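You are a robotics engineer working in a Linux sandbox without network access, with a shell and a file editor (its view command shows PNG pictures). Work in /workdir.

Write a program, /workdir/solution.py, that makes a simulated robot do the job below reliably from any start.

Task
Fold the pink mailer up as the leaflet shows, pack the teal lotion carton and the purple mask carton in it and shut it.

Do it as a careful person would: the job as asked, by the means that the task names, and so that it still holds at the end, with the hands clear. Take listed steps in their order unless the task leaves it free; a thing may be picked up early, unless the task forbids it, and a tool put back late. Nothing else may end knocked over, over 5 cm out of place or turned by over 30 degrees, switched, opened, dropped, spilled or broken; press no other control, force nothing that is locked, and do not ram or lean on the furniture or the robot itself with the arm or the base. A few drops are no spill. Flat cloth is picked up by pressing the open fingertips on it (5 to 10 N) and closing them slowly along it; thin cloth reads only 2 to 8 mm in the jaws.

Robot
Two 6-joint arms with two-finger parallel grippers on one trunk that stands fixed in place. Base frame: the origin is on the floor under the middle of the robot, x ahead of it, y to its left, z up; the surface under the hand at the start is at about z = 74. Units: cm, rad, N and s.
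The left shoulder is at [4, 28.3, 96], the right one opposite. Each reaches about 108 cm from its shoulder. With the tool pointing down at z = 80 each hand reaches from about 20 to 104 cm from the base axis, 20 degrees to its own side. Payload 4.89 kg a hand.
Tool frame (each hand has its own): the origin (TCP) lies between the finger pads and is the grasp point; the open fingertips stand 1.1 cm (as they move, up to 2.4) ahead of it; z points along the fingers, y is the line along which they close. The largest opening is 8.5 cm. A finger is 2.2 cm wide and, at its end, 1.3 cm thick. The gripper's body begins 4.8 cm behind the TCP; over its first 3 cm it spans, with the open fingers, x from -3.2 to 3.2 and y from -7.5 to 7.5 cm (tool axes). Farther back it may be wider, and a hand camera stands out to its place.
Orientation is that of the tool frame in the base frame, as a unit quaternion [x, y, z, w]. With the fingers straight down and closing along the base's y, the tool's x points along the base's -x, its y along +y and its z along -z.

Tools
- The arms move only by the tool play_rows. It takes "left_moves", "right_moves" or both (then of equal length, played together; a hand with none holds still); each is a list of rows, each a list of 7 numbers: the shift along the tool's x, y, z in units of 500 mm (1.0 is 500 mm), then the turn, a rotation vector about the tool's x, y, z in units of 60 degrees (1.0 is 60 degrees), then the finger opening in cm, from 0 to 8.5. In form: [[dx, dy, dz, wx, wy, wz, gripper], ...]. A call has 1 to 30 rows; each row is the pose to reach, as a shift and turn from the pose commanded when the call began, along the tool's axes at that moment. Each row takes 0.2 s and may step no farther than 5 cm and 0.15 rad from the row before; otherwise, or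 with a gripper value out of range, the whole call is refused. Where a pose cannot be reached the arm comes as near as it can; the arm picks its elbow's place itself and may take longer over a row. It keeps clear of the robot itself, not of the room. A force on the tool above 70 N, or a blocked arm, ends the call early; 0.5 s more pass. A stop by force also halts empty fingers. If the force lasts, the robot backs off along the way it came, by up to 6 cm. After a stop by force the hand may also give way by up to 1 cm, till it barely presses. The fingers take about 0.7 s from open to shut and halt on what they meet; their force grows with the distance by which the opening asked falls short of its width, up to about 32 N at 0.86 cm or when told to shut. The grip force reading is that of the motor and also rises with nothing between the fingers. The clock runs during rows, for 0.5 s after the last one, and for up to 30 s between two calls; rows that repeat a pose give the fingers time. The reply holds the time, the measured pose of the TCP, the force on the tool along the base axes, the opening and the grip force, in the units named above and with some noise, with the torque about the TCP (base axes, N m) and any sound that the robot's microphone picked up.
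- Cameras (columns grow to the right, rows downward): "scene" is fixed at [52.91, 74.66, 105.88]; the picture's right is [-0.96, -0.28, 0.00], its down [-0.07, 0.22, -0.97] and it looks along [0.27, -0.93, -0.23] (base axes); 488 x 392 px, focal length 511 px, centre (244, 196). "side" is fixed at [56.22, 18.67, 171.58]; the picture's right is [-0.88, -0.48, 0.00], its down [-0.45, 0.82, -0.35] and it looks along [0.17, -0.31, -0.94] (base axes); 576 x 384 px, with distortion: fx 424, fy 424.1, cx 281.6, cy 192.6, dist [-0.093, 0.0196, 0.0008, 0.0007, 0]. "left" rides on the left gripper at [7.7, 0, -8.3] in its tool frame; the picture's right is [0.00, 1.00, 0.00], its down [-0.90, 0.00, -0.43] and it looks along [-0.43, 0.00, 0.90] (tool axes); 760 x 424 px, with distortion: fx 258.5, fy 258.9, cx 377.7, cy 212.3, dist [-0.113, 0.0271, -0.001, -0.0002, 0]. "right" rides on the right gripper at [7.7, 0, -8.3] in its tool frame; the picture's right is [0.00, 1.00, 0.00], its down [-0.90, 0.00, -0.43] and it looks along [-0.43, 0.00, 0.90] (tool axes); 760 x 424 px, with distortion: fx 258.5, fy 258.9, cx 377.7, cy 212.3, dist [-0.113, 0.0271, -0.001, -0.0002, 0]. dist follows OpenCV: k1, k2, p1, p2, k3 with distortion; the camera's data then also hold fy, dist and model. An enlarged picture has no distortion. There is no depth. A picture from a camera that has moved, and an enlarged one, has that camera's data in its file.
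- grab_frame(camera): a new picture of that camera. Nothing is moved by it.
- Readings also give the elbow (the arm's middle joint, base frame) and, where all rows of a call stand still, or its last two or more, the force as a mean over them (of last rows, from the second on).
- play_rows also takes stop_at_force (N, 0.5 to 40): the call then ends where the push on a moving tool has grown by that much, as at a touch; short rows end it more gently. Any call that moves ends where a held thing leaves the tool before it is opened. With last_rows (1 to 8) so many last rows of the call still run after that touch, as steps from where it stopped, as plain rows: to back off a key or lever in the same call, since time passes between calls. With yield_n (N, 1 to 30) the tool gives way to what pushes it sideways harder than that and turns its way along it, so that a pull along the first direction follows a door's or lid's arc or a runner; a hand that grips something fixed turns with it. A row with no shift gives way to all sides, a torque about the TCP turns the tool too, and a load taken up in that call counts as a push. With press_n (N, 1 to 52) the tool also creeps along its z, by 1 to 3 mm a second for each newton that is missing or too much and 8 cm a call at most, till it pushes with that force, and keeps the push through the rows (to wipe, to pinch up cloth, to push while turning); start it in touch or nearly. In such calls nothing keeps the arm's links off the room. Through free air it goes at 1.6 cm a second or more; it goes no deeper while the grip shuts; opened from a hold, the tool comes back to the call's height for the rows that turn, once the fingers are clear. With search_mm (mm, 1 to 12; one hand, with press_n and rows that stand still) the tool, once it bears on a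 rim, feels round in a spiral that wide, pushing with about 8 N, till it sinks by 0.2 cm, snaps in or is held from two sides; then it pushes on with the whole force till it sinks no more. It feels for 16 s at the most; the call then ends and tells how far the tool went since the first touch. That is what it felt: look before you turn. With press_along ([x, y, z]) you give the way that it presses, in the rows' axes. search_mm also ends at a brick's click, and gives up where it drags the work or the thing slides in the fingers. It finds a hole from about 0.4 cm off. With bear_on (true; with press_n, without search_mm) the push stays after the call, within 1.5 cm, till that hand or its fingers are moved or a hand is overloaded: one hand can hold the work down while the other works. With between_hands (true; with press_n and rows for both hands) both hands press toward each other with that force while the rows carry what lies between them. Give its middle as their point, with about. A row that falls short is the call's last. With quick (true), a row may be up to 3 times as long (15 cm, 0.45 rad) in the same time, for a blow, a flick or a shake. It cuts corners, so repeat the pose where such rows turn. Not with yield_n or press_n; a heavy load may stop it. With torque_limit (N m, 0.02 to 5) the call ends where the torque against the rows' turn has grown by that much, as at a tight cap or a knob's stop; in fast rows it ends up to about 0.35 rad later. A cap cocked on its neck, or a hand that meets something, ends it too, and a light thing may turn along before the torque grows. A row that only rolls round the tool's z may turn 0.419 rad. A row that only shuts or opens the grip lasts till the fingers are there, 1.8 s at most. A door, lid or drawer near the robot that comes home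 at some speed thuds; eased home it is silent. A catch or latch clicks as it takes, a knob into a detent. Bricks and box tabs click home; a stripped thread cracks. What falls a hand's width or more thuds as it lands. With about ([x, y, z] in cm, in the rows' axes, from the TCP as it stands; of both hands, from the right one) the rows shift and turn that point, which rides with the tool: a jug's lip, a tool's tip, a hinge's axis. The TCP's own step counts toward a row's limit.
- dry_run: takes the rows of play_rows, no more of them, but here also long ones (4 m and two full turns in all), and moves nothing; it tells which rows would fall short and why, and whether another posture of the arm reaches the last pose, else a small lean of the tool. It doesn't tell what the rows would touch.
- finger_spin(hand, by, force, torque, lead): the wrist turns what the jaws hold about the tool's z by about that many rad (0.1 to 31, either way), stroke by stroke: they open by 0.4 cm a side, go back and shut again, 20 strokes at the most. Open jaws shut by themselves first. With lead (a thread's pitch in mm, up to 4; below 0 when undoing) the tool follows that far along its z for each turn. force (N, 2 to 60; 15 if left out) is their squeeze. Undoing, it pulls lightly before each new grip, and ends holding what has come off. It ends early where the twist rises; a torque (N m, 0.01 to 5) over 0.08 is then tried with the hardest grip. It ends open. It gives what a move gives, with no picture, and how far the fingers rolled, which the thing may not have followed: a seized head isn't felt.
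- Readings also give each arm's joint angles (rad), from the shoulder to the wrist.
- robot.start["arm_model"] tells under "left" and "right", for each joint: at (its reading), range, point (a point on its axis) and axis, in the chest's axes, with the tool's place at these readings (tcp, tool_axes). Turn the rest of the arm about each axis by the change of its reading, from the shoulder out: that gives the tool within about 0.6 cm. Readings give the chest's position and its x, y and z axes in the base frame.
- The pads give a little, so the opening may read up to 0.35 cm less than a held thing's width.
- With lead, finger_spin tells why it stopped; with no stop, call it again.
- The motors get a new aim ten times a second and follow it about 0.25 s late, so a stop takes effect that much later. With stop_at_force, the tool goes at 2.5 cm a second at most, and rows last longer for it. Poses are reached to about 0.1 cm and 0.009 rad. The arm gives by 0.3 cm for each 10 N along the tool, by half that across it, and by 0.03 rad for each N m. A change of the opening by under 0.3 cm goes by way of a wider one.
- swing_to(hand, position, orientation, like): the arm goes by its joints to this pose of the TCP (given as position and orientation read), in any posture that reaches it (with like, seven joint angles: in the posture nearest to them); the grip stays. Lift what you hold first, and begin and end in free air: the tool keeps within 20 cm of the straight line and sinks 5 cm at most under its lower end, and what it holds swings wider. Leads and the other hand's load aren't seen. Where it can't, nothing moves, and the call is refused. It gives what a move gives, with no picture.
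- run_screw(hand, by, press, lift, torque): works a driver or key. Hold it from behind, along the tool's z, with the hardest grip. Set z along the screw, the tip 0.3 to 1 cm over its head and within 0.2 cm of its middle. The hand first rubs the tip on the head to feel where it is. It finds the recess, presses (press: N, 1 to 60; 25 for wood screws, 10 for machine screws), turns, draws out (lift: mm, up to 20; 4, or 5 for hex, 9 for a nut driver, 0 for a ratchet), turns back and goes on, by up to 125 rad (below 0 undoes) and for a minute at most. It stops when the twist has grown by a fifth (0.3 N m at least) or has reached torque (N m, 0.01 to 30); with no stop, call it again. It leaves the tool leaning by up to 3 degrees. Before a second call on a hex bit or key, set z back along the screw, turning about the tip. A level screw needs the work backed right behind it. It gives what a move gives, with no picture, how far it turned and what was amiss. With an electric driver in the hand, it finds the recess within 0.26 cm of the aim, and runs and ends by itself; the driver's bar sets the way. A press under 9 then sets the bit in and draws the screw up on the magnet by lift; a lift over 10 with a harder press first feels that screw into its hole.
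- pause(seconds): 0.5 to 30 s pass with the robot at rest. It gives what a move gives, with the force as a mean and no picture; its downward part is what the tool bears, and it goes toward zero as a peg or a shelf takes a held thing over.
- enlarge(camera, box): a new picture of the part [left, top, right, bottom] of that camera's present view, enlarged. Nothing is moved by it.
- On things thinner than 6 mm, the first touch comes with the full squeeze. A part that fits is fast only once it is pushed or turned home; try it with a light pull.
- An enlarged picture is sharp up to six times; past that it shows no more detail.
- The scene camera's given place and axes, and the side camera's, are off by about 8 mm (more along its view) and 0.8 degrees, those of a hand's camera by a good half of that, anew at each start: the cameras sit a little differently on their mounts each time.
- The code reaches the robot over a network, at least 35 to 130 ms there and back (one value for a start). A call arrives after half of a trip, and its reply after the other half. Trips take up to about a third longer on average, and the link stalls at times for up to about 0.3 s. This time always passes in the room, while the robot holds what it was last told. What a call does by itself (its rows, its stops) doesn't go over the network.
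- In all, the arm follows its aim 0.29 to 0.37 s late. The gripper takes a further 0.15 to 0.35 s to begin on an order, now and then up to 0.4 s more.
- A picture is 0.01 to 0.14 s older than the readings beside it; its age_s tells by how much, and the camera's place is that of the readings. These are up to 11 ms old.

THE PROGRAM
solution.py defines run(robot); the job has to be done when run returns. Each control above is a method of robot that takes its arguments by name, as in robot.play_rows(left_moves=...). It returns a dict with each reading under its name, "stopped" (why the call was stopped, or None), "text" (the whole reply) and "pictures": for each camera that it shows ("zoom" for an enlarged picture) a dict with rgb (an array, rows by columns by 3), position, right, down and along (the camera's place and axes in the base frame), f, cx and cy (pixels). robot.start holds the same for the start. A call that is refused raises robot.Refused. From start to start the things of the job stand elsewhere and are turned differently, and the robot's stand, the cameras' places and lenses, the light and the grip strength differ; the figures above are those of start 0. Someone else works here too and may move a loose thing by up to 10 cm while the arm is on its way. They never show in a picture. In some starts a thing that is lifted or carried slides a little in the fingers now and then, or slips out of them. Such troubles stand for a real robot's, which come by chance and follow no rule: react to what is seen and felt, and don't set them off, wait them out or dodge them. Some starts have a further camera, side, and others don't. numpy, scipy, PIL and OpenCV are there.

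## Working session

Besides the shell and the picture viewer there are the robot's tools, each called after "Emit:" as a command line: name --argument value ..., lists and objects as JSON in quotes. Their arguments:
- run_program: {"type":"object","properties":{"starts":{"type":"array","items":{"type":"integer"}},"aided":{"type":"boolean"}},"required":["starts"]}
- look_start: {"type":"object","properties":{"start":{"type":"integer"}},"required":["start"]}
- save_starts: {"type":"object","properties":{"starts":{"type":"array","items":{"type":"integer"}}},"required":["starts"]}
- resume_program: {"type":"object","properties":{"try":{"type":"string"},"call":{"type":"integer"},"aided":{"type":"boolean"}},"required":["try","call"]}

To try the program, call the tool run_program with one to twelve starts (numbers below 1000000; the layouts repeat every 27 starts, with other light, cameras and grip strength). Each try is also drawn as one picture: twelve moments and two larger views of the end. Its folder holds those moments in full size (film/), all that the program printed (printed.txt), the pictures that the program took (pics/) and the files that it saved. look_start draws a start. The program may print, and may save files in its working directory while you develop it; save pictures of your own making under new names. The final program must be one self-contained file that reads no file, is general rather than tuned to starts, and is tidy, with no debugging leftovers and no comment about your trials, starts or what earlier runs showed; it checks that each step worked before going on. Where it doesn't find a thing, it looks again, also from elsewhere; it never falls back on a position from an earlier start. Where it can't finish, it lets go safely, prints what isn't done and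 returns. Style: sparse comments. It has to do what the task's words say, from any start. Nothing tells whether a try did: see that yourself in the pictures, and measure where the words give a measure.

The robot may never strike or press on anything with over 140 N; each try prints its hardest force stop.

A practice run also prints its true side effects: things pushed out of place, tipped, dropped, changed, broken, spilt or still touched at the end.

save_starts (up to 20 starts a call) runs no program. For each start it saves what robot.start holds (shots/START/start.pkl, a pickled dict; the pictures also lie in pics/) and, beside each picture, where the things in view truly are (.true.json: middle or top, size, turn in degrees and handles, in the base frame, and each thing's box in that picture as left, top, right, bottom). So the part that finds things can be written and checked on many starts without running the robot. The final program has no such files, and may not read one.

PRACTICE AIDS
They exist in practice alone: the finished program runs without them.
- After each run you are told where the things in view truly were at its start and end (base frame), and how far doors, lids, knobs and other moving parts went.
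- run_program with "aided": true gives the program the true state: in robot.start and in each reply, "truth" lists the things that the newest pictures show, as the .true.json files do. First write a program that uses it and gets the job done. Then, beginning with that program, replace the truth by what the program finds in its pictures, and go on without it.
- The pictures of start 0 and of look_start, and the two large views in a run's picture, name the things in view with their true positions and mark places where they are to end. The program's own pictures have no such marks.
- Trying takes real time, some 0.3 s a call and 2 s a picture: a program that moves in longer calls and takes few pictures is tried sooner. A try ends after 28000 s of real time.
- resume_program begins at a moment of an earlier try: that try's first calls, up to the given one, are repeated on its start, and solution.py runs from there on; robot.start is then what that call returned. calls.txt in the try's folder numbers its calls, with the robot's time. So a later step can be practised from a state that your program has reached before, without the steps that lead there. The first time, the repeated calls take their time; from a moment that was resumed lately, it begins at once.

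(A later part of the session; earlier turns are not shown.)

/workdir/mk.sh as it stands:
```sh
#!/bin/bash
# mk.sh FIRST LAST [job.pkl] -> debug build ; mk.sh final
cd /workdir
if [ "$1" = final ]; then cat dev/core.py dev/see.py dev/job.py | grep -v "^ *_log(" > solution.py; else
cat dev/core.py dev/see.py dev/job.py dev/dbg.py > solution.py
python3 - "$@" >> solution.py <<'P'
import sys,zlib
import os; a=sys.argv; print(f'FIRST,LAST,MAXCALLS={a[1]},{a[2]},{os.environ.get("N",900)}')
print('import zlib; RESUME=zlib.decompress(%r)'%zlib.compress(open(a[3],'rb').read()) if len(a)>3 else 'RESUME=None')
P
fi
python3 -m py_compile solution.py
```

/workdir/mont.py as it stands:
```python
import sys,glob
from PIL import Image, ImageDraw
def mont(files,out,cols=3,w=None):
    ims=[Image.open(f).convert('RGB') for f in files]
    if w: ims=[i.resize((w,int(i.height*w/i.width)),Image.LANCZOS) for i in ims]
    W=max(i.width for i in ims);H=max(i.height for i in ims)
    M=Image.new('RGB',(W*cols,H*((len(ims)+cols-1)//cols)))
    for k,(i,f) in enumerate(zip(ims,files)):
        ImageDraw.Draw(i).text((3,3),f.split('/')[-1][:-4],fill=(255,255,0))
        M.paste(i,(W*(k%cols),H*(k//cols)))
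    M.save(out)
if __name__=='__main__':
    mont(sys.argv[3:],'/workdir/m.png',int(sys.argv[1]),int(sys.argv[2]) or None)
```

```bash
cd /workdir && cat dev/dbg.py; cat tl.sh; cat mx.sh; ls runs | tail -20; ls shots | head -40
```

```text
# ---- debug layer
import sys as _sys, pickle as _pickle, time as _time
np.set_printoptions(precision=2, suppress=True, linewidth=170)
_LOG=open('log.txt','w',buffering=1); _T={}; _CALLS=[0]
_SH={'front wall':'F','back wall':'B','lid':'L','tuck flap':'T','right front ear':'rfe','left front ear':'lfe','right back ear':'rbe','left back ear':'lbe','right outer wall':'ro','left outer wall':'lo','right wall top':'rt','left wall top':'lt','right inner wall':'ri','left inner wall':'li','left lid wing':'lw','right lid wing':'rw'}
_ME={'front':'F','back':'B','lid':'L','flap':'T','right front ear':'rfe','left front ear':'lfe','right back ear':'rbe','left back ear':'lbe','right outer':'ro','left outer':'lo','right top':'rt','left top':'lt','right inner':'ri','left inner':'li','left wing':'lw','right wing':'rw'}
def _log(*a): print(*a,file=_LOG)
def _truth(r):
    t=r.get('truth') or []
    if isinstance(t,dict): t=t.get('things',t)
    return {x['name'].replace('pink mailer ',''):x for x in t}
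def _tstr(T):
    m=T.get('pink mailer')
    return (f"{m['centre']} {m['yaw']:.0f} t{m['tilt']:.0f} " if m else '')+' '.join(f"{s}={T[k]['now']:.0f}" for k,s in _SH.items() if k in T and abs(T[k]['now'])>.9)
def _cstr(T): return ' '.join(f"{k[:4]}{v['centre']}{v['yaw']:.0f}t{v['tilt']:.0f}" for k,v in T.items() if 'carton' in k)
def _where():
    f=_sys._getframe(2)
    while f and not isinstance(f.f_locals.get('self'),Job): f=f.f_back
    return f'{f.f_code.co_name}:{f.f_lineno}' if f else '?'
class _Spy:
    def __init__(s,r): s._r=r; s.start=r.start; s.Refused=r.Refused
    def __getattr__(s,n):
        def call(**k):
            if _CALLS[0]>MAXCALLS: raise SystemExit('call limit')
            _CALLS[0]+=1; r=getattr(s._r,n)(**k); T=_truth(r)
            if n=='grab_frame': _T.update(T)
            elif n=='dry_run': _log(f'#{_CALLS[0]} dry',_where(),*k,r['text'][:110].replace('\n',' '))
            elif n!='enlarge':
                w=_where(); f=' '.join(f"{h[0]}F{np.round(r.get(h+'_mean force',r[h+'_ft_force']),0)}g{r[h+'_opening']:.2f}" for h in HANDS)
                z=' '.join(f"{h[0]}{np.round(r[h+'_position'],1)}" for h in HANDS if h+'_moves' in k)
                _log(f"#{_CALLS[0]} t{r['time']:.0f} {w} {z} {f} | {_tstr(T)}",_cstr(T) if w[:3] in('pic','par','put') else '',r.get('heard') or '',('STOP '+r['stopped'][:90]) if r['stopped'] else '',*[x[:60] for x in r if 'reach' in x])
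            return r
        return call
_fit=fit; _Q=[]
def fit(shape,views,guess,spread,*a,**k):
    st,q=_fit(shape,views,guess,spread,*a,**k); _Q.append(round(float(q),2)); return st,q
def _mstr(m): return f"[{m['x']:.2f} {m['y']:.2f}] {wrap(m['yaw']):.1f} "+' '.join(f"{s}={m[k]:.0f}" for k,s in _ME.items() if abs(m.get(k,0))>.9)
def _wrap(name,after):
    old=getattr(Job,name)
    def new(self,*a,**k):
        _Q.clear(); t=_time.time(); r=old(self,*a,**k); after(self,r,a,_time.time()-t); return r
    setattr(Job,name,new)
def _m(self,r,a,dt):
    _log(f'  SEE {r} n{len(a[0])} q{_Q} {dt:.1f}s',_mstr(self.mailer),'\n   TRUE',_tstr(_T))
def _c(self,r,a,dt):
    c=self.cartons[a[0]]; t=_T.get(a[0].name,{})
    _log(f"  SEE {a[0].colour} {r} q{_Q} [{c['x']:.2f} {c['y']:.2f}] {c['yaw']:.1f} TRUE",t.get('centre'),t.get('yaw'))
_wrap('see_leaflet',lambda s,r,a,dt:_log('  LEAF',r,_Q,s.leaflet and _mstr(s.leaflet),s.catch() and np.round(s.catch(),1))); _wrap('see_mailer',_m); _wrap('see_carton',_c)
_wrap('survey',lambda s,r,a,dt:_log('  SURVEY',_Q,_mstr(s.mailer),'edge',round(s.edge,2),'centre',s.spot.origin[1],*[c.mount for c in s.cameras.values()]))
_print=print; _NP=[0]
def print(*a,**k):
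    _print(*a,**k)
    if 'file' not in k: _print('PRINT',*a,file=_LOG)
def _save(job,k):
    d={n:v for n,v in job.__dict__.items() if n in('top','mailer','edge','clutter','leaflet','home')}
    d['cams']={h:(c.mount,c.white) for h,c in job.cameras.items()}; d['cartons']={c.colour:v for c,v in job.cartons.items()}
    d['spot']=job.spot and (job.spot.origin,job.reversed.origin); _pickle.dump(d,open(f'job{k}.pkl','wb'))
_run=run
def run(robot):
    steps=Job.steps
    def some(job):
        if RESUME:
            d=_pickle.loads(RESUME); cams=d.pop('cams'); job.__dict__.update(d)
            for h,(m,w) in cams.items(): job.cameras[h].mount,job.cameras[h].white=m,w
            job.cartons={c:d['cartons'][c.colour] for c in (TEAL,PURPLE) if c.colour in d['cartons']}
            job.spot,job.reversed=Place(d['spot'][0],-90),Place(d['spot'][1],90); job.locate()
        for k,(what,step) in enumerate(steps(job)):
            if FIRST<=k<=LAST:
                _save(job,k); _log(f'=== step {k} {what} after call {_CALLS[0]}'); yield what,step
        _save(job,LAST+1)
    Job.steps=some
    _run(_Spy(robot))
#!/bin/bash
# tl.sh RUN starts... -> short experiment log
r=$1; shift; for s in "$@"; do echo == $s; grep -h "PULL\|LEAF\|NOTE\|STOP\|PRINT\|=== step" /workdir/runs/${r}_start$s/log.txt | python3 -c "
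import sys,os,numpy as np
p=[]; last=''
def flush():
    global p
    if p:
        k=sorted(set(np.linspace(0,len(p)-1,int(os.environ.get('K',6))).astype(int))); print('  PULL',len(p),' | '.join(p[i] for i in k)); p=[]
for l in sys.stdin:
    l=' '.join(l.split())
    if l.startswith('PULL'): p.append(l[5:70]); continue
    if 'STOP' in l and ('as much as was asked' in l or 'left the tool' in l): continue
    flush()
    if 'STOP' in l: print('  ',' '.join(l.split()[:3]),l[l.index('STOP'):][:90])
    elif l.startswith('LEAF'):
        if not os.environ.get('NOLEAF'): print(l[:90])
    else: print(l[:120])
flush()
"; done
#!/bin/bash
# mx.sh xK.py -> debug build of steps 0..1 with an experiment appended
cd /workdir; N=${N:-400} ./mk.sh 0 ${LAST:-1} && cat dev/$1 >> solution.py && python3 -m py_compile solution.py
058_start17
058_start18
058_start23
058_start4
059_start0
059_start13
059_start14
059_start17
059_start18
059_start23
059_start4
060_start0
060_start13
060_start14
060_start17
060_start18
060_start22
060_start23
060_start4
060_start6
0
1
10
11
12
13
14
15
16
17
18
19
2
20
21
22
23
24
25
26
3
4
5
6
7
8
9
```

```bash
cd /workdir && sed -n 1,140p dev/see.py; cat shots/0/*side*.true.json 2>/dev/null | head -c 1500; ls shots/0 shots/0/pics 2>/dev/null
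```

```text
def mirrored(half):
    return half + [(-x, y) for x, y in half[::-1]]


def mailer_panels():
    """Name: (parent, point on the crease, way out from it, outline in the flat blank)."""
    panels = {
        'base': (None, None, None, mirrored([(8.82, -5.15), (8.82, 5.15)])),
        'front': ('base', (0, -5.15), (0, -1), mirrored([(8.6, -5.15), (8.6, -11.27), (1.2, -11.27), (.4, -10.4)])),
        'back': ('base', (0, 5.15), (0, 1), mirrored([(8.6, 5.15), (8.6, 11.3)])),
        'lid': ('back', (0, 11.24), (0, 1), mirrored([(7.8, 11.24), (7.8, 21.25)])),
        'flap': ('lid', (0, 21.2), (0, 1), mirrored([(7.35, 21.2), (7.3, 24.9), (7., 25.7), (6.4, 26.25), (5.5, 26.5)]))}
    ear = [(8.49, 5.5), (12.9, 5.5), (13.3, 5.9), (13.3, 9.5), (10.8, 10.9), (8.49, 11.1)]
    wing = [(7.7, 11.45), (9.1, 11.75), (10.4, 12.6), (11.7, 13.95), (12.95, 15.7), (12.95, 18.65), (7.7, 20.55)]
    for side, name in HAND.items():
        for part, parent, outline in (
                ('front ear', 'front', [(x, -y) for x, y in ear]), ('back ear', 'back', ear), ('wing', 'lid', wing),
                ('outer', 'base', [(8.82, -5.27), (15, -5.27), (15, 5.27), (8.82, 5.27)]),
                ('top', name + ' outer', [(14.92, -4.92), (15.6, -4.92), (15.6, 4.92), (14.92, 4.92)]),
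                ('inner', name + ' top', [(15.6, -4.92), (21.47, -4.62), (21.47, 4.62), (15.6, 4.92)])):
            panels[f'{name} {part}'] = parent, (side * outline[0][0], 0), (side, 0), [(side * x, y) for x, y in outline]
    return panels


PANELS = mailer_panels()


class Shape:
    """Flat faces whose place follows from a state: x, y, z, yaw, pitch, roll and crease angles."""

    def __init__(self, colour, thickness=0.):
        self.colour, self.thickness = colour, thickness
        faces = self.faces({})
        self.first = np.cumsum([0] + [len(f) for f in faces[:-1]])
        marks = [(k, first + i, first + (i + 1) % len(face), t)
                 for k, (face, first) in enumerate(zip(faces, self.first)) for i in range(len(face))
                 for t in np.linspace(0, 1, int(np.linalg.norm(face[(i + 1) % len(face)] - face[i]) / .45) + 1, endpoint=False)]
        self.face, self.start, self.end, self.part = (np.array(column) for column in zip(*marks))

    def corners(self, state):
        R = rz(state['yaw']) @ rotv(np.radians([state.get('roll', 0), state.get('pitch', 0), 0]))
        return np.vstack(self.faces(state)) @ R.T + vec(state['x'], state['y'], state['z'])

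    def rim(self, state):
        corners = self.corners(state)
        return corners[self.start] + self.part[:, None] * (corners[self.end] - corners[self.start])

    def skin(self, state, view):
        """Shift from each rim point to the surface that the camera sees, and the rim's direction."""
        corners = self.corners(state)
        a, b, c = (corners[self.first + i] for i in range(3))
        normals = np.cross(b - a, c - a)
        normals *= (np.sign(((view.position - a) * normals).sum(1)) / np.linalg.norm(normals, axis=1))[:, None]
        return normals[self.face] * self.thickness / 2, corners[self.end] - corners[self.start]

    def silhouette(self, pixels, size, scale=1):
        mask = np.zeros([n * scale for n in size], np.uint8)
        fixed = np.round(((np.clip(pixels, -999, 1999) + .5) * scale - .5) * 8).astype(np.int32)
        for k in range(len(self.first)):
            cv2.fillPoly(mask, [fixed[self.face == k]], 1, shift=3)
        return mask


class Mailer(Shape):
    def frames(self, state):
        frames = {}
        for name, (parent, point, way, _) in PANELS.items():
            R, t = frames[parent] if parent else (np.eye(3), UP * CARD / 2)
            if state.get(name):
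                fold, pivot = rotv(vec(way[1], -way[0], 0) * np.radians(state[name])), vec(*point, 0)
                R, t = R @ fold, R @ (pivot - fold @ pivot) + t
            frames[name] = R, t
        return frames

    def faces(self, state):
        return [np.array(PANELS[name][3]) @ R[:, :2].T + t for name, (R, t) in self.frames(state).items()]

    def point(self, state, panel, x, y):
        """Where a point of the flat blank has gone."""
        R, t = self.frames(state)[panel]
        return place_of(state).at(*(R @ vec(x, y, 0) + t))


class Carton(Shape):
    def __init__(self, name, colour, lean, *size):
        self.name, self.lean, self.size, self.width = name, lean, vec(*size), size[1]
        super().__init__(colour)

    def faces(self, state):
        ring = np.array([(1, 1, 0), (-1, 1, 0), (-1, -1, 0), (1, -1, 0)]) * self.size / 2
        low, high = ring, ring + UP * self.size[2]
        return [high] + [np.array([low[i - 1], low[i], high[i], high[i - 1]]) for i in range(4)]


class Leaflet(Shape):
    """The three largest drawings on the sloping board; its origin is the middle of the lower edge."""
    width, depth, slope = 42, 18, 61
    drawings = ([(4.3, 1), (15.7, 1), (15.7, 7.8), (4.3, 7.8)],
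                [(-15.3, 6.4), (-12.3, 8.5), (-5.2, 5.8), (-5.2, 3.2), (-8.1, 1.1), (-15.3, 3.8)],
                [(.2, 14.6), (2.8, 16.7), (9.2, 14.5), (9.2, 12.2), (6.6, 10.2), (.2, 12.6)])

    def faces(self, state):
        return [np.array(outline) @ [[1, 0, 0], [0, cos(self.slope), sin(self.slope)]] + .4 * UP for outline in self.drawings]


MAILER, LEAFLET = Mailer('pink', CARD), Leaflet('pink')
TEAL = Carton('teal lotion carton', 'teal', 10, 9, 5, 1.8)
PURPLE = Carton('purple mask carton', 'purple', 0, 11, 3.4, 1.9)


def place_of(state):
    return Place([state['x'], state['y'], state['z']], state['yaw'])


def state_of(place):
    return dict(zip('xyz', map(float, place.origin)), yaw=place.yaw)


def ramp(x, low, high):
    return np.clip((x - low) / (high - low), 0, 1).astype(np.float32)


def filled(mask):
    return cv2.morphologyEx(mask, cv2.MORPH_CLOSE, np.ones((5, 5)))


def sample(image, pixels, outside=0.):
    flat = pixels.reshape(-1, pixels.shape[-2], 2).astype(np.float32)
    return np.vstack([cv2.remap(image, rows, None, cv2.INTER_LINEAR, borderValue=outside)
                      for rows in np.array_split(flat, len(flat) // 30000 + 1)]).reshape(pixels.shape[:-1])


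class Camera:
    def __init__(self):
        self.mount, self.white = np.zeros(6), None


class View:
shots/0:
pics
start.pkl

shots/0/pics:
000_left.json
000_left.png
000_left.true.json
000_right.json
000_right.png
000_right.true.json
000_scene.json
000_scene.png
000_scene.true.json
000_side.json
000_side.png
000_side.true.json
```

```bash
cd /workdir && ls runs/060_start4/pics | tr '\n' ' '; ls runs/060_start4/film; python3 mont.py 2 760 runs/060_start4/pics/075_right.png runs/060_start4/pics/124_right.png runs/060_start14/pics/072_right.png runs/060_start14/pics/092_right.png runs/060_start6/pics/072_right.png runs/060_start6/pics/126_right.png
```

```text
000_left.json 000_left.png 000_right.json 000_right.png 000_scene.json 000_scene.png 000_side.json 000_side.png 002_left.json 002_left.png 003_right.json 003_right.png 006_left.json 006_left.png 007_right.json 007_right.png 010_left.json 010_left.png 011_right.json 011_right.png 021_left.json 021_left.png 022_right.json 022_right.png 033_left.json 033_left.png 034_right.json 034_right.png 037_left.json 037_left.png 038_right.json 038_right.png 051_right.json 051_right.png 075_right.json 075_right.png 081_left.json 081_left.png 082_right.json 082_right.png 087_left.json 087_left.png 088_right.json 088_right.png 090_left.json 090_left.png 091_right.json 091_right.png 104_right.json 104_right.png 124_right.json 124_right.png 142_right.json 142_right.png 148_left.json 148_left.png 149_right.json 149_right.png 151_left.json 151_left.png 152_right.json 152_right.png 154_left.json 154_left.png 155_right.json 155_right.png 157_left.json 157_left.png 158_right.json 158_right.png 164_left.json 164_left.png 165_right.json 165_right.png 169_left.json 169_left.png 175_left.json 175_left.png 176_right.json 176_right.png 00_0s.png
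01_21s.png
02_45s.png
03_68s.png
04_86s.png
05_112s.png
06_141s.png
07_168s.png
08_196s.png
09_233s.png
10_296s.png
11_333s.png
```

View /workdir/m.png

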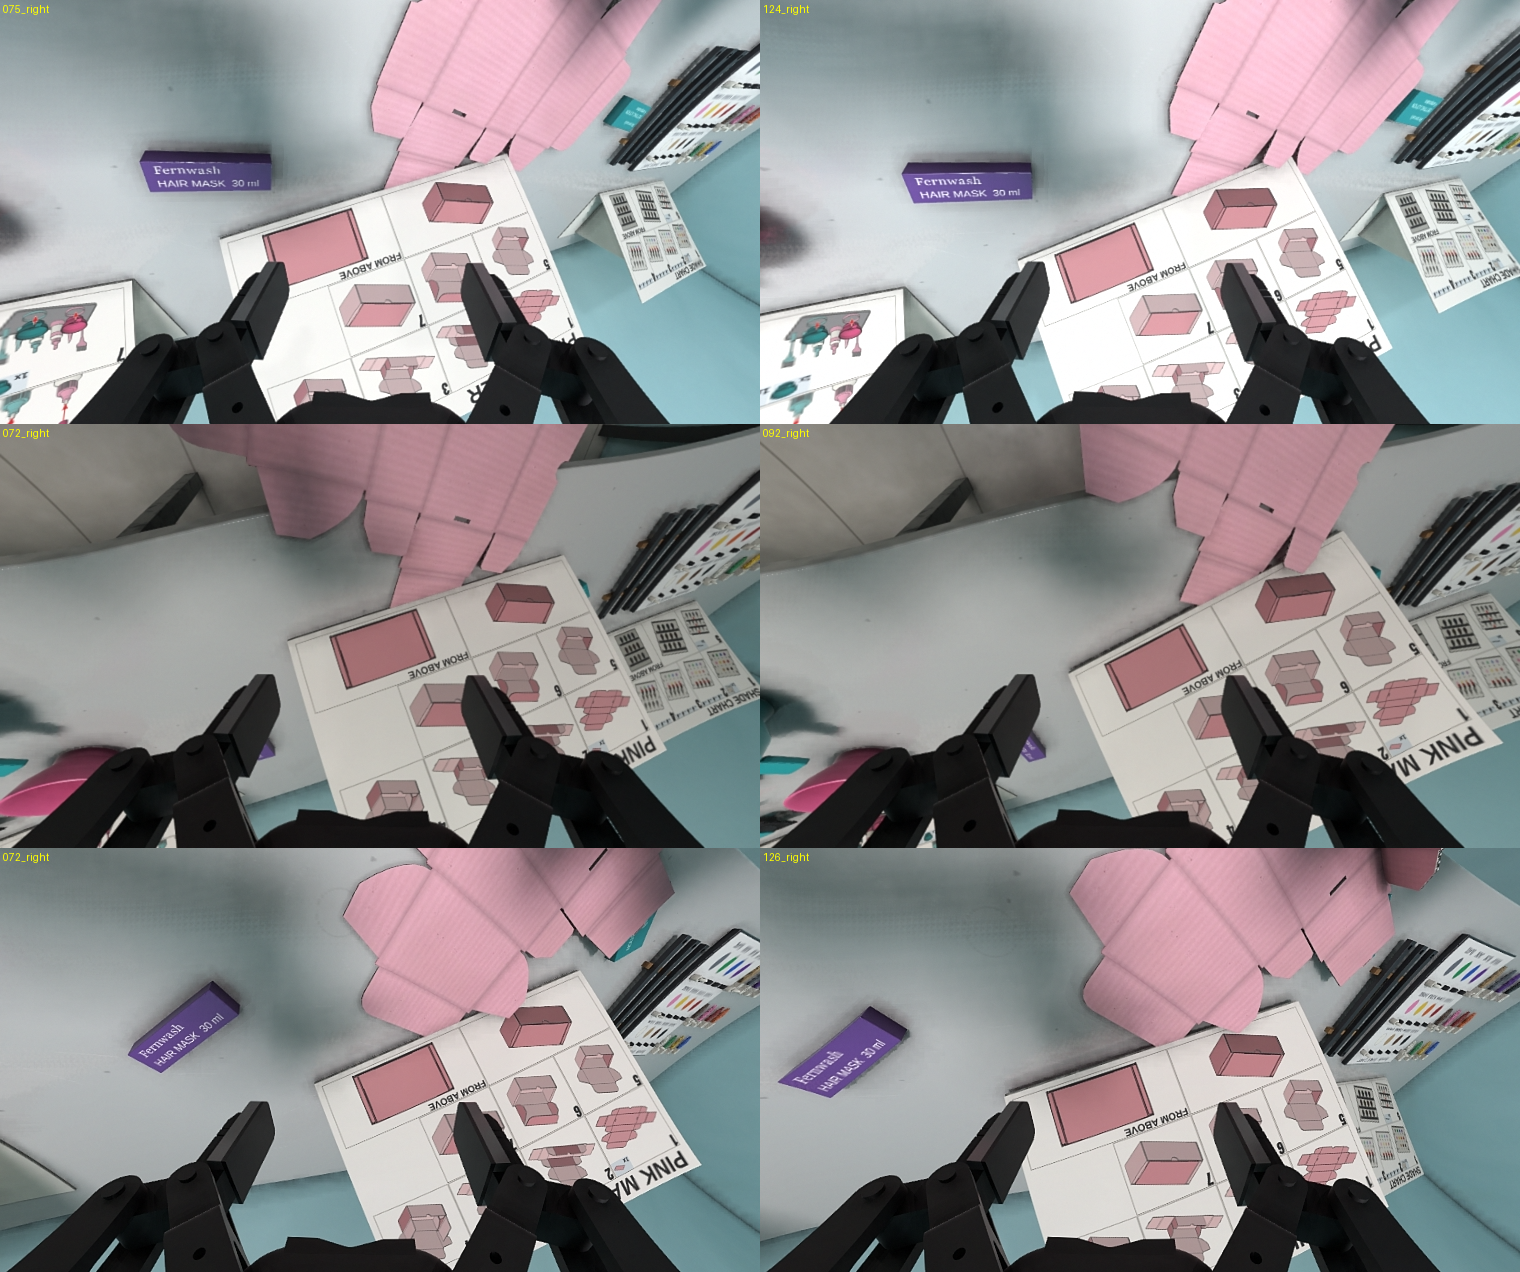

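```bash
cd /workdir && for s in 14 6 4; do ls runs/060_start$s/film | tr '\n' ' '; echo; done; NOLEAF= K=12 ./tl.sh 060 14 6 4 | cut -c1-420 | awk '/^==/{n=0} n++<22'
```

```text
00_0s.png 01_23s.png 02_41s.png 03_55s.png 04_74s.png 05_99s.png 06_122s.png 07_151s.png 08_180s.png 09_202s.png 10_246s.png 11_280s.png 
00_0s.png 01_21s.png 02_38s.png 03_61s.png 04_79s.png 05_106s.png 06_122s.png 07_146s.png 08_175s.png 09_209s.png 10_233s.png 11_263s.png 
00_0s.png 01_21s.png 02_45s.png 03_68s.png 04_86s.png 05_112s.png 06_141s.png 07_168s.png 08_196s.png 09_233s.png 10_296s.png 11_333s.png 
== 14
=== step 0 find the things after call 0
LEAF True [0.8] [99.31 12.43] -98.5 [2.3 3.7]
=== step 1 fold the back wall up after call 9
NOTE draw right inner 2.5
LEAF True [0.96] [97.09 12.12] -98.8 [2.1 4.6]
NOTE draw right inner 2.2
LEAF True [0.95] [93.62 11.65] -99.0 [2. 5.]
NOTE draw right inner -0.6
LEAF True [0.77] [95.18 9.01] -99.6 [1.9 5.5]
NOTE held left t 74 [-0.9 -0.3 0.3] skew 16 [ 0.1 32.7 -0.1]
  PULL 6 t5 0.78 A9,1 g0.31 M0.1 B5 | t10 1.14 A12,1 g0.31 M0.6 B9 | t15 1.75 A19,1 g0.31 M0.3 B14 | t20 1.95 A22,1 g0.30 M0.4 B16 | t26 3.96 A16,2 g0.32 M-0.1 B13 | t30 5.35 A25,2 g0.32 M0.4 B20
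LEAF True [0.79] [77.19 16.99] -85.7 [2.5 4.4]
NOTE held left t 122 [-0.8 0.9 0.3] skew 25 [ 0.1 34.4 -0.1]
  PULL 7 t5 1.63 A8,1 g0.33 M0.2 B5 | t10 1.90 A12,3 g0.36 M0.2 B8 | t15 2.89 A17,3 g0.42 M0.5 B12 | t20 3.42 A21,2 g0.42 M0.5 B15 | t25 4.00 A21,2 g0.42 M0.4 B15 | t30 4.93 A19,2 g0.65 M0.4 B13 | t35 7.47 A13,3 g0.54 M0.3 B9
PRINT free the blank from the leaflet: the blank and the stand are not both seen
LEAF True [0.89] [79.54 15.75] -75.8 [-5.8 4.3]
PRINT fold the back wall up: the mailer is not found in the shape expected
PRINT Stopped: the mailer is not found in the shape expected. Not done: fold the back wall up.
== 6
=== step 0 find the things after call 0
LEAF True [0.84] [93.45 2.60] -78.1 [7.8 2. ]
=== step 1 fold the back wall up after call 9
NOTE draw front 9.5
LEAF True [0.96] [89.77 2.90] -75.8 [7.4 2.9]
NOTE draw front 5.9
LEAF True [0.92] [83.55 2.24] -77.1 [7.3 3.2]
NOTE draw front -0.5
LEAF True [0.79] [84.41 1.14] -77.3 [7.4 3.3]
NOTE held left t 74 [5.1 0.3 0.3] skew 29 [-3.4 29.3 -0.1]
  PULL 7 t5 0.60 A11,4 g0.31 M0.2 B6 | t10 0.62 A14,5 g0.31 M0.2 B9 | t15 0.78 A22,6 g0.29 M0.4 B10 | t20 1.32 A29,8 g0.29 M0.0 B13 | t25 1.74 A30,8 g0.29 M-0.1 B14 | t30 2.09 A30,8 g0.25 M-0.1 B15 | t35 6.04 A6,3 g0.32 M-0.1 B3
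PRINT free the blank from the leaflet: the blank and the stand are not both seen
LEAF True [0.95] [83.63 2.00] -58.6 [-1.7 1.8]
PRINT fold the back wall up: could not free the blank from the leaflet
NOTE draw front -0.9
LEAF True [0.76] [84.52 -3.08] -60.9 [-1.5 2.9]
NOTE held left t 164 [2. 0.2 0.3] skew 39 [-7.2 27. -0.1]
  PULL 7 t5 0.60 A10,5 g0.31 M0.0 B7 | t10 0.85 A13,6 g0.31 M0.2 B11 | t15 1.35 A20,8 g0.31 M0.4 B14 | t20 1.67 A22,10 g0.31 M0.3 B15 | t25 2.22 A29,12 g0.27 M0.3 B19 | t30 3.43 A28,11 g0.27 M-0.0 B19 | t35 5.01 A26,12 g0.31 M0.2 B17
PRINT free the blank from the leaflet: the blank and the stand are not both seen
LEAF True [0.86] [83.91 3.33] -62.5 [-5.2 1.7]
PRINT fold the back wall up: could not free the blank from the leaflet
PRINT Stopped: the mailer is not found in the shape expected. Not done: fold the back wall up.
== 4
=== step 0 find the things after call 0
LEAF True [0.83] [92.62 -15.94] -88.8 [-5.5 3.2]
=== step 1 fold the back wall up after call 9
NOTE draw left inner 5.2
   #14 t27 slide:1156 STOP stopped in row 5 (right hand): the force on the tool passed its limit at 70 N (the re
LEAF True [0.83] [92.63 -16.50] -87.5 [-5.3 4.4]
NOTE draw left inner 5.6
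LEAF True [0.91] [86.14 -15.92] -86.3 [-5.4 5. ]
NOTE draw left inner -0.8
LEAF True [0.82] [87.69 -16.91] -86.1 [-5.4 5.3]
NOTE held left t 73 [-0.6 -0.1 0.3] skew 20 [ 0.1 33.1 -0.1]
  PULL 7 t5 0.37 A11,1 g0.32 M0.2 B7 | t10 0.73 A20,1 g0.32 M0.2 B14 | t15 1.07 A29,2 g0.34 M0.2 B20 | t20 1.85 A36,3 g0.45 M0.2 B25 | t25 4.18 A23,3 g0.43 M0.6 B16 | t30 4.80 A36,3 g0.80 M0.6 B25 | t35 5.81 A37,3 g1.25 M0.6 B28
PRINT free the blank from the leaflet: the blank and the stand are not both seen
LEAF True [0.92] [85.43 -13.72] -77.8 [-6.1 5.1]
PRINT fold the back wall up: could not free the blank from the leaflet
NOTE draw left inner -3.4
LEAF True [0.81] [90.57 -15.02] -74.3 [-5.9 5.1]
NOTE held left t 172 [-0.3 -0.3 0.3] skew 27 [ 0.2 33.8 -0.1]
  PULL 6 t5 0.17 A11,2 g0.33 M0.1 B8 | t10 0.58 A20,2 g0.34 M0.2 B14 | t15 0.60 A23,2 g0.34 M0.2 B16 | t20 1.23 A28,3 g0.59 M0.2 B20 | t25 3.45 A15,3 g0.46 M0.3 B11 | t30 5.83 A20,3 g0.46 M0.4 B16
LEAF True [0.73] [87.18 -10.13] -71.7 [-12.2 6. ]
NOTE held left t 218 [1.8 0.3 0.3] skew 36 [-1.9 31.6 -0.1]
  PULL 7 t5 1.68 A6,2 g0.54 M0.2 B3 | t10 2.41 A10,2 g0.55 M0.5 B5 | t15 2.82 A12,3 g0.62 M0.3 B7 | t20 3.64 A10,3 g0.67 M0.5 B6 | t25 4.33 A10,4 g0.75 M0.3 B7 | t30 4.76 A12,5 g0.71 M0.5 B9 | t34 5.09 A13,5 g0.71 M0.4 B10
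PRINT free the blank from the leaflet: the blank and the stand are not both seen
LEAF True [0.82] [86.80 -7.93] -82.6 [-6.9 4.9]
```

```bash
cd /workdir && K=5 ./tl.sh 060 13 17 0 | cut -c1-300 | awk '/^==/{n=0} n++<26'; cat clr.py | head -60; cat dev/kin.py
```

```text
== 13
=== step 0 find the things after call 0
LEAF True [0.86] [97.28 9.90] -89.9 [14.9 5.1]
=== step 1 fold the back wall up after call 9
NOTE draw front 17.1
LEAF True [0.9] [85.11 5.68] -101.4 [14.9 5.4]
NOTE draw front 4.3
LEAF True [0.9] [83.32 5.07] -103.7 [15. 5.4]
NOTE draw front 2.4
LEAF True [0.91] [78.71 4.79] -106.1 [14.9 5.5]
NOTE draw front -2.1
LEAF True [0.78] [82.65 4.09] -107.6 [14.8 5.9]
NOTE held left t 93 [2.3 0. 0.3] skew 33 [-7.6 23.6 -0.1]
  PULL 5 t5 0.37 A11,4 g0.33 M-0.2 B4 | t10 0.43 A21,7 g0.33 M-0.1 B9 | t14 0.65 A30,10 g0.44 M-0.1 B12 | t19 1.20 A38,13 g1.07 M-0.1 B16 | t24 2.01 A34,11 g2.13 M-0.1 B15
LEAF True [0.77] [84.98 10.81] -91.3 [14.9 5.9]
NOTE held left t 131 [2.8 0.7 0.3] skew 32 [-7.6 23.7 -0.1]
  PULL 6 t5 1.14 A11,4 g0.30 M0.1 B5 | t10 1.19 A14,5 g0.30 M-0.0 B6 | t14 1.45 A21,8 g0.30 M-0.0 B9 | t19 1.88 A28,10 g0.75 M-0.0 B12 | t29 2.94 A28,10 g1.68 M-0.0 B12
LEAF True [0.76] [84.88 11.71] -90.3 [14.9 5.8]
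NOTE held left t 173 [4.4 0.8 0.3] skew 32 [-7.7 23.8 -0.1]
  PULL 20 t5 1.04 A11,4 g0.32 M0.1 B6 | t24 1.95 A27,9 g0.31 M-0.1 B13 | t48 2.73 A27,9 g0.36 M-0.3 B13 | t73 3.55 A28,9 g0.34 M-0.2 B13 | t97 5.15 A25,12 g0.29 M-0.2 B10
LEAF True [0.88] [86.86 13.55] -95.4 [15. 5.1]
NOTE held left t 287 [9.3 0.8 0.3] skew 34 [-7.8 24.3 -0.1]
  PULL 17 t5 0.74 A11,5 g0.34 M0.0 B5 | t24 1.96 A27,10 g0.44 M-0.2 B12 | t44 2.98 A28,9 g0.72 M-0.3 B13 | t63 3.73 A27,10 g0.54 M-0.3 B12 | t82 5.33 A27,13 g0.47 M-0.5 B12
LEAF True [0.79] [87.06 13.10] -97.3 [14.7 5.1]
NOTE held left t 389 [10.4 0.7 0.3] skew 34 [-7.8 24.3 -0.1]
  PULL 25 t5 0.97 A12,5 g0.28 M0.1 B5 | t34 2.48 A26,10 g0.33 M-0.2 B13 | t63 3.30 A28,11 g0.34 M-0.2 B14 | t92 3.39 A28,12 g0.33 M-0.1 B14 | t121 3.47 A28,12 g0.31 M-0.1 B14
LEAF True [0.88] [86.26 12.65] -91.5 [14.8 4.4]
NOTE held left t 530 [7.3 0.4 0.3] skew 35 [-7.9 24.9 -0.1]
  PULL 25 t5 0.43 A11,5 g0.32 M0.1 B5 | t34 0.52 A28,12 g0.34 M0.2 B13 | t63 0.61 A27,11 g0.34 M0.2 B13 | t92 0.70 A27,11 g0.34 M0.2 B13 | t121 0.78 A28,12 g0.34 M0.2 B13
== 17
=== step 0 find the things after call 0
LEAF True [0.89] [95.20 -0.27] -102.6 [-12.7 7.7]
=== step 1 fold the back wall up after call 9
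NOTE draw front 14.1
LEAF True [0.9] [84.96 1.08] -98.6 [-12.7 7.7]
NOTE draw front 3.1
LEAF True [0.91] [80.37 1.45] -96.6 [-12.5 7.7]
NOTE draw front -1.9
LEAF True [0.86] [82.99 2.36] -96.3 [-12.7 7.7]
NOTE held right t 76 [1.3 0. 0.3] skew -21 [ 5.1 23.6 -0.1]
  PULL 25 t5 -0.14 A12,2 g0.29 M-0.0 B5 | t35 0.27 A50,7 g0.59 M-0.1 B21 | t64 0.65 A49,8 g0.76 M-0.2 B21 | t94 0.87 A49,8 g0.76 M-0.1 B21 | t123 1.15 A50,8 g0.76 M-0.1 B21
LEAF True [0.86] [84.72 -0.36] -103.2 [-12.8 6.8]
NOTE held right t 213 [1.6 0.7 0.3] skew -21 [ 5.2 24.5 -0.1]
  PULL 25 t5 0.79 A12,2 g0.29 M0.0 B5 | t34 1.24 A50,7 g0.76 M-0.2 B21 | t64 1.58 A50,7 g0.76 M-0.2 B21 | t94 1.95 A50,6 g0.76 M-0.3 B20 | t123 3.39 A40,7 g0.93 M-0.1 B17
LEAF True [0.7] [84.05 -1.75] -102.8 [-12.9 5.4]
NOTE held right t 350 [0.8 0.7 0.3] skew -20 [ 5.5 26. -0.1]
  PULL 7 t5 1.05 A12,2 g0.27 M-0.0 B6 | t10 1.11 A13,4 g0.27 M0.0 B9 | t20 1.86 A29,4 g0.67 M0.2 B15 | t25 2.45 A30,5 g0.86 M0.3 B14 | t35 10.12 A-0,-0 g0.03 M-0.2 B0
LEAF True [0.88] [84.85 -0.66] -105.6 [-15.6 4.9]
NOTE held right t 398 [-0.5 -8.6 0.3] skew -21 [ 2.9 27.6 -0.1]
PRINT free the blank from the leaflet: the card is not between the fingers
LEAF True [0.92] [89.90 -1.02] -115.4 [-15.8 4.5]
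PRINT fold the back wall up: could not free the blank from the leaflet
NOTE draw front 9.0
LEAF True [0.86] [82.11 -0.46] -113.7 [-16. 4.2]
NOTE draw front 0.4
LEAF True [0.86] [80.08 -0.29] -112.6 [-16. 4.3]
NOTE draw front -2.0
LEAF True [0.75] [83.07 -0.39] -112.2 [-16. 4.2]
== 0
=== step 0 find the things after call 0
LEAF True [0.91] [100.23 -0.57] -88.6 [-4.2 3.5]
=== step 1 fold the back wall up after call 9
NOTE draw front 11.1
LEAF True [0.98] [92.14 -0.32] -89.3 [-4.4 3.8]
NOTE draw front 3.2
LEAF True [0.5] [88.60 -1.91] -85.0 [-4.8 3.8]
NOTE draw front 0.2
LEAF True [0.56] [84.86 -1.46] -85.0 [-4.5 3.9]
NOTE draw front -3.2
LEAF True [0.61] [88.82 -1.02] -85.3 [-3.9 3.7]
NOTE held right t 95 [-0.3 0.1 0.3] skew 1 [ 0. 28. -0.1]
  PULL 24 t5 -0.02 A12,-1 g0.30 M-0.0 B5 | t30 0.24 A50,-0 g0.58 M0.1 B16 | t60 0.29 A50,-0 g0.58 M0.1 B17 | t91 0.30 A50,-1 g0.58 M-0.0 B16 | t121 0.33 A50,-0 g0.58 M-0.0 B17
LEAF True [0.79] [84.20 0.22] -88.8 [-3.1 4.7]
NOTE held right t 229 [-0.3 1.1 0.3] skew 0 [ 0. 26.9 -0.1]
  PULL 24 t5 1.38 A11,-0 g0.30 M0.0 B4 | t30 1.58 A48,-0 g0.60 M0.0 B17 | t60 1.65 A49,-0 g0.60 M0.0 B18 | t91 1.67 A50,-0 g0.60 M0.0 B19 | t121 1.68 A49,-0 g0.60 M0.0 B19
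LEAF True [0.93] [84.14 -0.44] -89.0 [-2.9 5. ]
NOTE held right t 363 [-0.3 1.2 0.3] skew 0 [ 0. 26.7 -0.1]
  PULL 24 t5 1.42 A11,-0 g0.28 M0.0 B4 | t30 1.63 A48,-0 g0.58 M-0.1 B17 | t60 1.66 A49,-0 g0.58 M-0.0 B18 | t91 1.69 A50,-0 g0.58 M-0.0 B19 | t121 1.71 A50,-0 g0.58 M0.0 B19
LEAF True [0.92] [84.57 -0.50] -88.6 [-2.9 5. ]
NOTE held right t 498 [-0.2 1. 0.3] skew 0 [ 0. 26.7 -0.1]
  PULL 24 t5 1.36 A11,-0 g0.25 M0.0 B4 | t30 1.59 A48,-0 g0.59 M-0.0 B17 | t60 1.66 A50,-0 g0.59 M0.0 B18 | t91 1.66 A49,-0 g0.59 M-0.0 B18 | t121 1.68 A50,-1 g0.59 M-0.0 B19
LEAF True [0.93] [84.46 -0.65] -88.8 [-2.9 5. ]
NOTE held right t 632 [-0.2 1. 0.3] skew 0 [ 0. 26.7 -0.1]
LEAF True [0.74] [87.84 -0.84] -88.3 [-3.3 4.9]
PRINT fold the back wall up: could not free the blank from the leaflet
NOTE draw front 0.9
LEAF True [0.78] [85.76 -0.86] -88.4 [-3.4 4.9]
"""Clearances of the gripper model against the mailer along the Job's own paths."""
import pickle
for f in ('core','see','job','kin'): exec(open(f'/workdir/dev/{f}.py').read())
np.set_printoptions(precision=1,suppress=True,linewidth=200)
_st=pickle.load(open('/workdir/shots/0/start.pkl','rb')); ARM={h:Arm(_st['arm_model'][h]) for h in HANDS}
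def frame3(z,y):
    z=unit(z); x=unit(np.cross(y,z)); return np.array([x,np.cross(z,x),z]).T
_src=open('/workdir/chk.py').read(); tiplen=tip_length; frame=frame3
exec(_src[_src.index('def _samp'):_src.index('SAMP=')]); exec(_src[_src.index('def boxes'):_src.index('def clear(')]); exec(_src[_src.index('def solve'):_src.index('def draw')])
SAMP={k:_samp(v[3]) for k,v in PANELS.items()}
def card(A): return {k:SAMP[k]@R.T+t for k,(R,t) in MAILER.frames(A).items()}
def clear(C,pose,skip=()):
    o=[]
    for k,P in C.items():
        if any(s in k for s in skip): continue
        d,n,i=sdf(P,*pose); o.append((round(float(d)-.12,1),n+'-'+k))
    return sorted(o)
class Rec(Arms):
    def __init__(s,aim=None): s.aim=aim or {h:(vec(0,0,40),DOWN,0) for h in HANDS}; s.log=[]; s.last={}
    def pose(s,h): return s.aim[h][:2]
    def opening(s,h): return max(s.aim[h][2],.3)
    def reaches(s,*a): return True
    def wait(s,t): pass
    def move(s,ways,step=3.5,turn=.14,**k):
        import sys; f=sys._getframe(1)
        while not isinstance(f.f_locals.get('self'),Job): f=f.f_back
        for h,r in s.rows(ways,min(step,1),turn).items(): s.log+=[(f.f_lineno,h,p) for p in r]; s.aim[h]=r[-1]
def job():
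    j=Job.__new__(Job); j.arms=Rec(); j.top=0; j.spot=Place([0,0,0],0); j.mailer=dict(x=0,y=0,z=0,yaw=0,front=88,back=85); j.stand_by(); j.arms.log=[]; return j
F=Place([0,0,0],0)
def worst(log,A,skip=(),n=2):
    C=card(A); by={}
    for line,h,p in log: by.setdefault(line,[]).append((clear(C,p,skip)[0],p[0].round(1).tolist()))
    return {k:min(v) for k,v in by.items()}
class Arm:
    def __init__(s,model,chest=(0,0,96)):
        k=[0,1,3,4,5,6]
        s.at=np.array(model['at'])[k]; s.lim=np.array(model['range'])[k]
        s.pt=np.array(model['point'])[k]+chest; s.ax=np.array([unit(a) for a in np.array(model['axis'])[k]])
        s.tcp=np.array(model['tcp'])+chest; u,_,v=np.linalg.svd(np.array(model['tool_axes']).T); s.R=u@v
    def fk(s,q):
        R=np.eye(3); t=np.zeros(3); P=[]; A=[]
        for i in range(6):
            P.append(R@s.pt[i]+t); A.append(R@s.ax[i])
            Ri=cv2.Rodrigues(s.ax[i]*(q[i]-s.at[i]))[0]
            t=R@(s.pt[i]-Ri@s.pt[i])+t; R=R@Ri
        return R@s.tcp+t,R@s.R,np.array(P),np.array(A)
    def ik(s,p,R,q,n=60):
        q=np.array(q,float)
        for _ in range(n):
            p0,R0,P,A=s.fk(q)
            e=np.r_[p-p0,30*cv2.Rodrigues(R@R0.T)[0].ravel()]
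            if np.linalg.norm(e)<.02: break
            J=np.vstack([np.cross(A,p0-P).T,30*A.T])
            d=np.linalg.solve(J.T@J+1.*np.eye(6),J.T@e)
            q=np.clip(q+d*min(1,.3/np.abs(d).max()),s.lim[:,0],s.lim[:,1])
        return q,np.linalg.norm(e)
```

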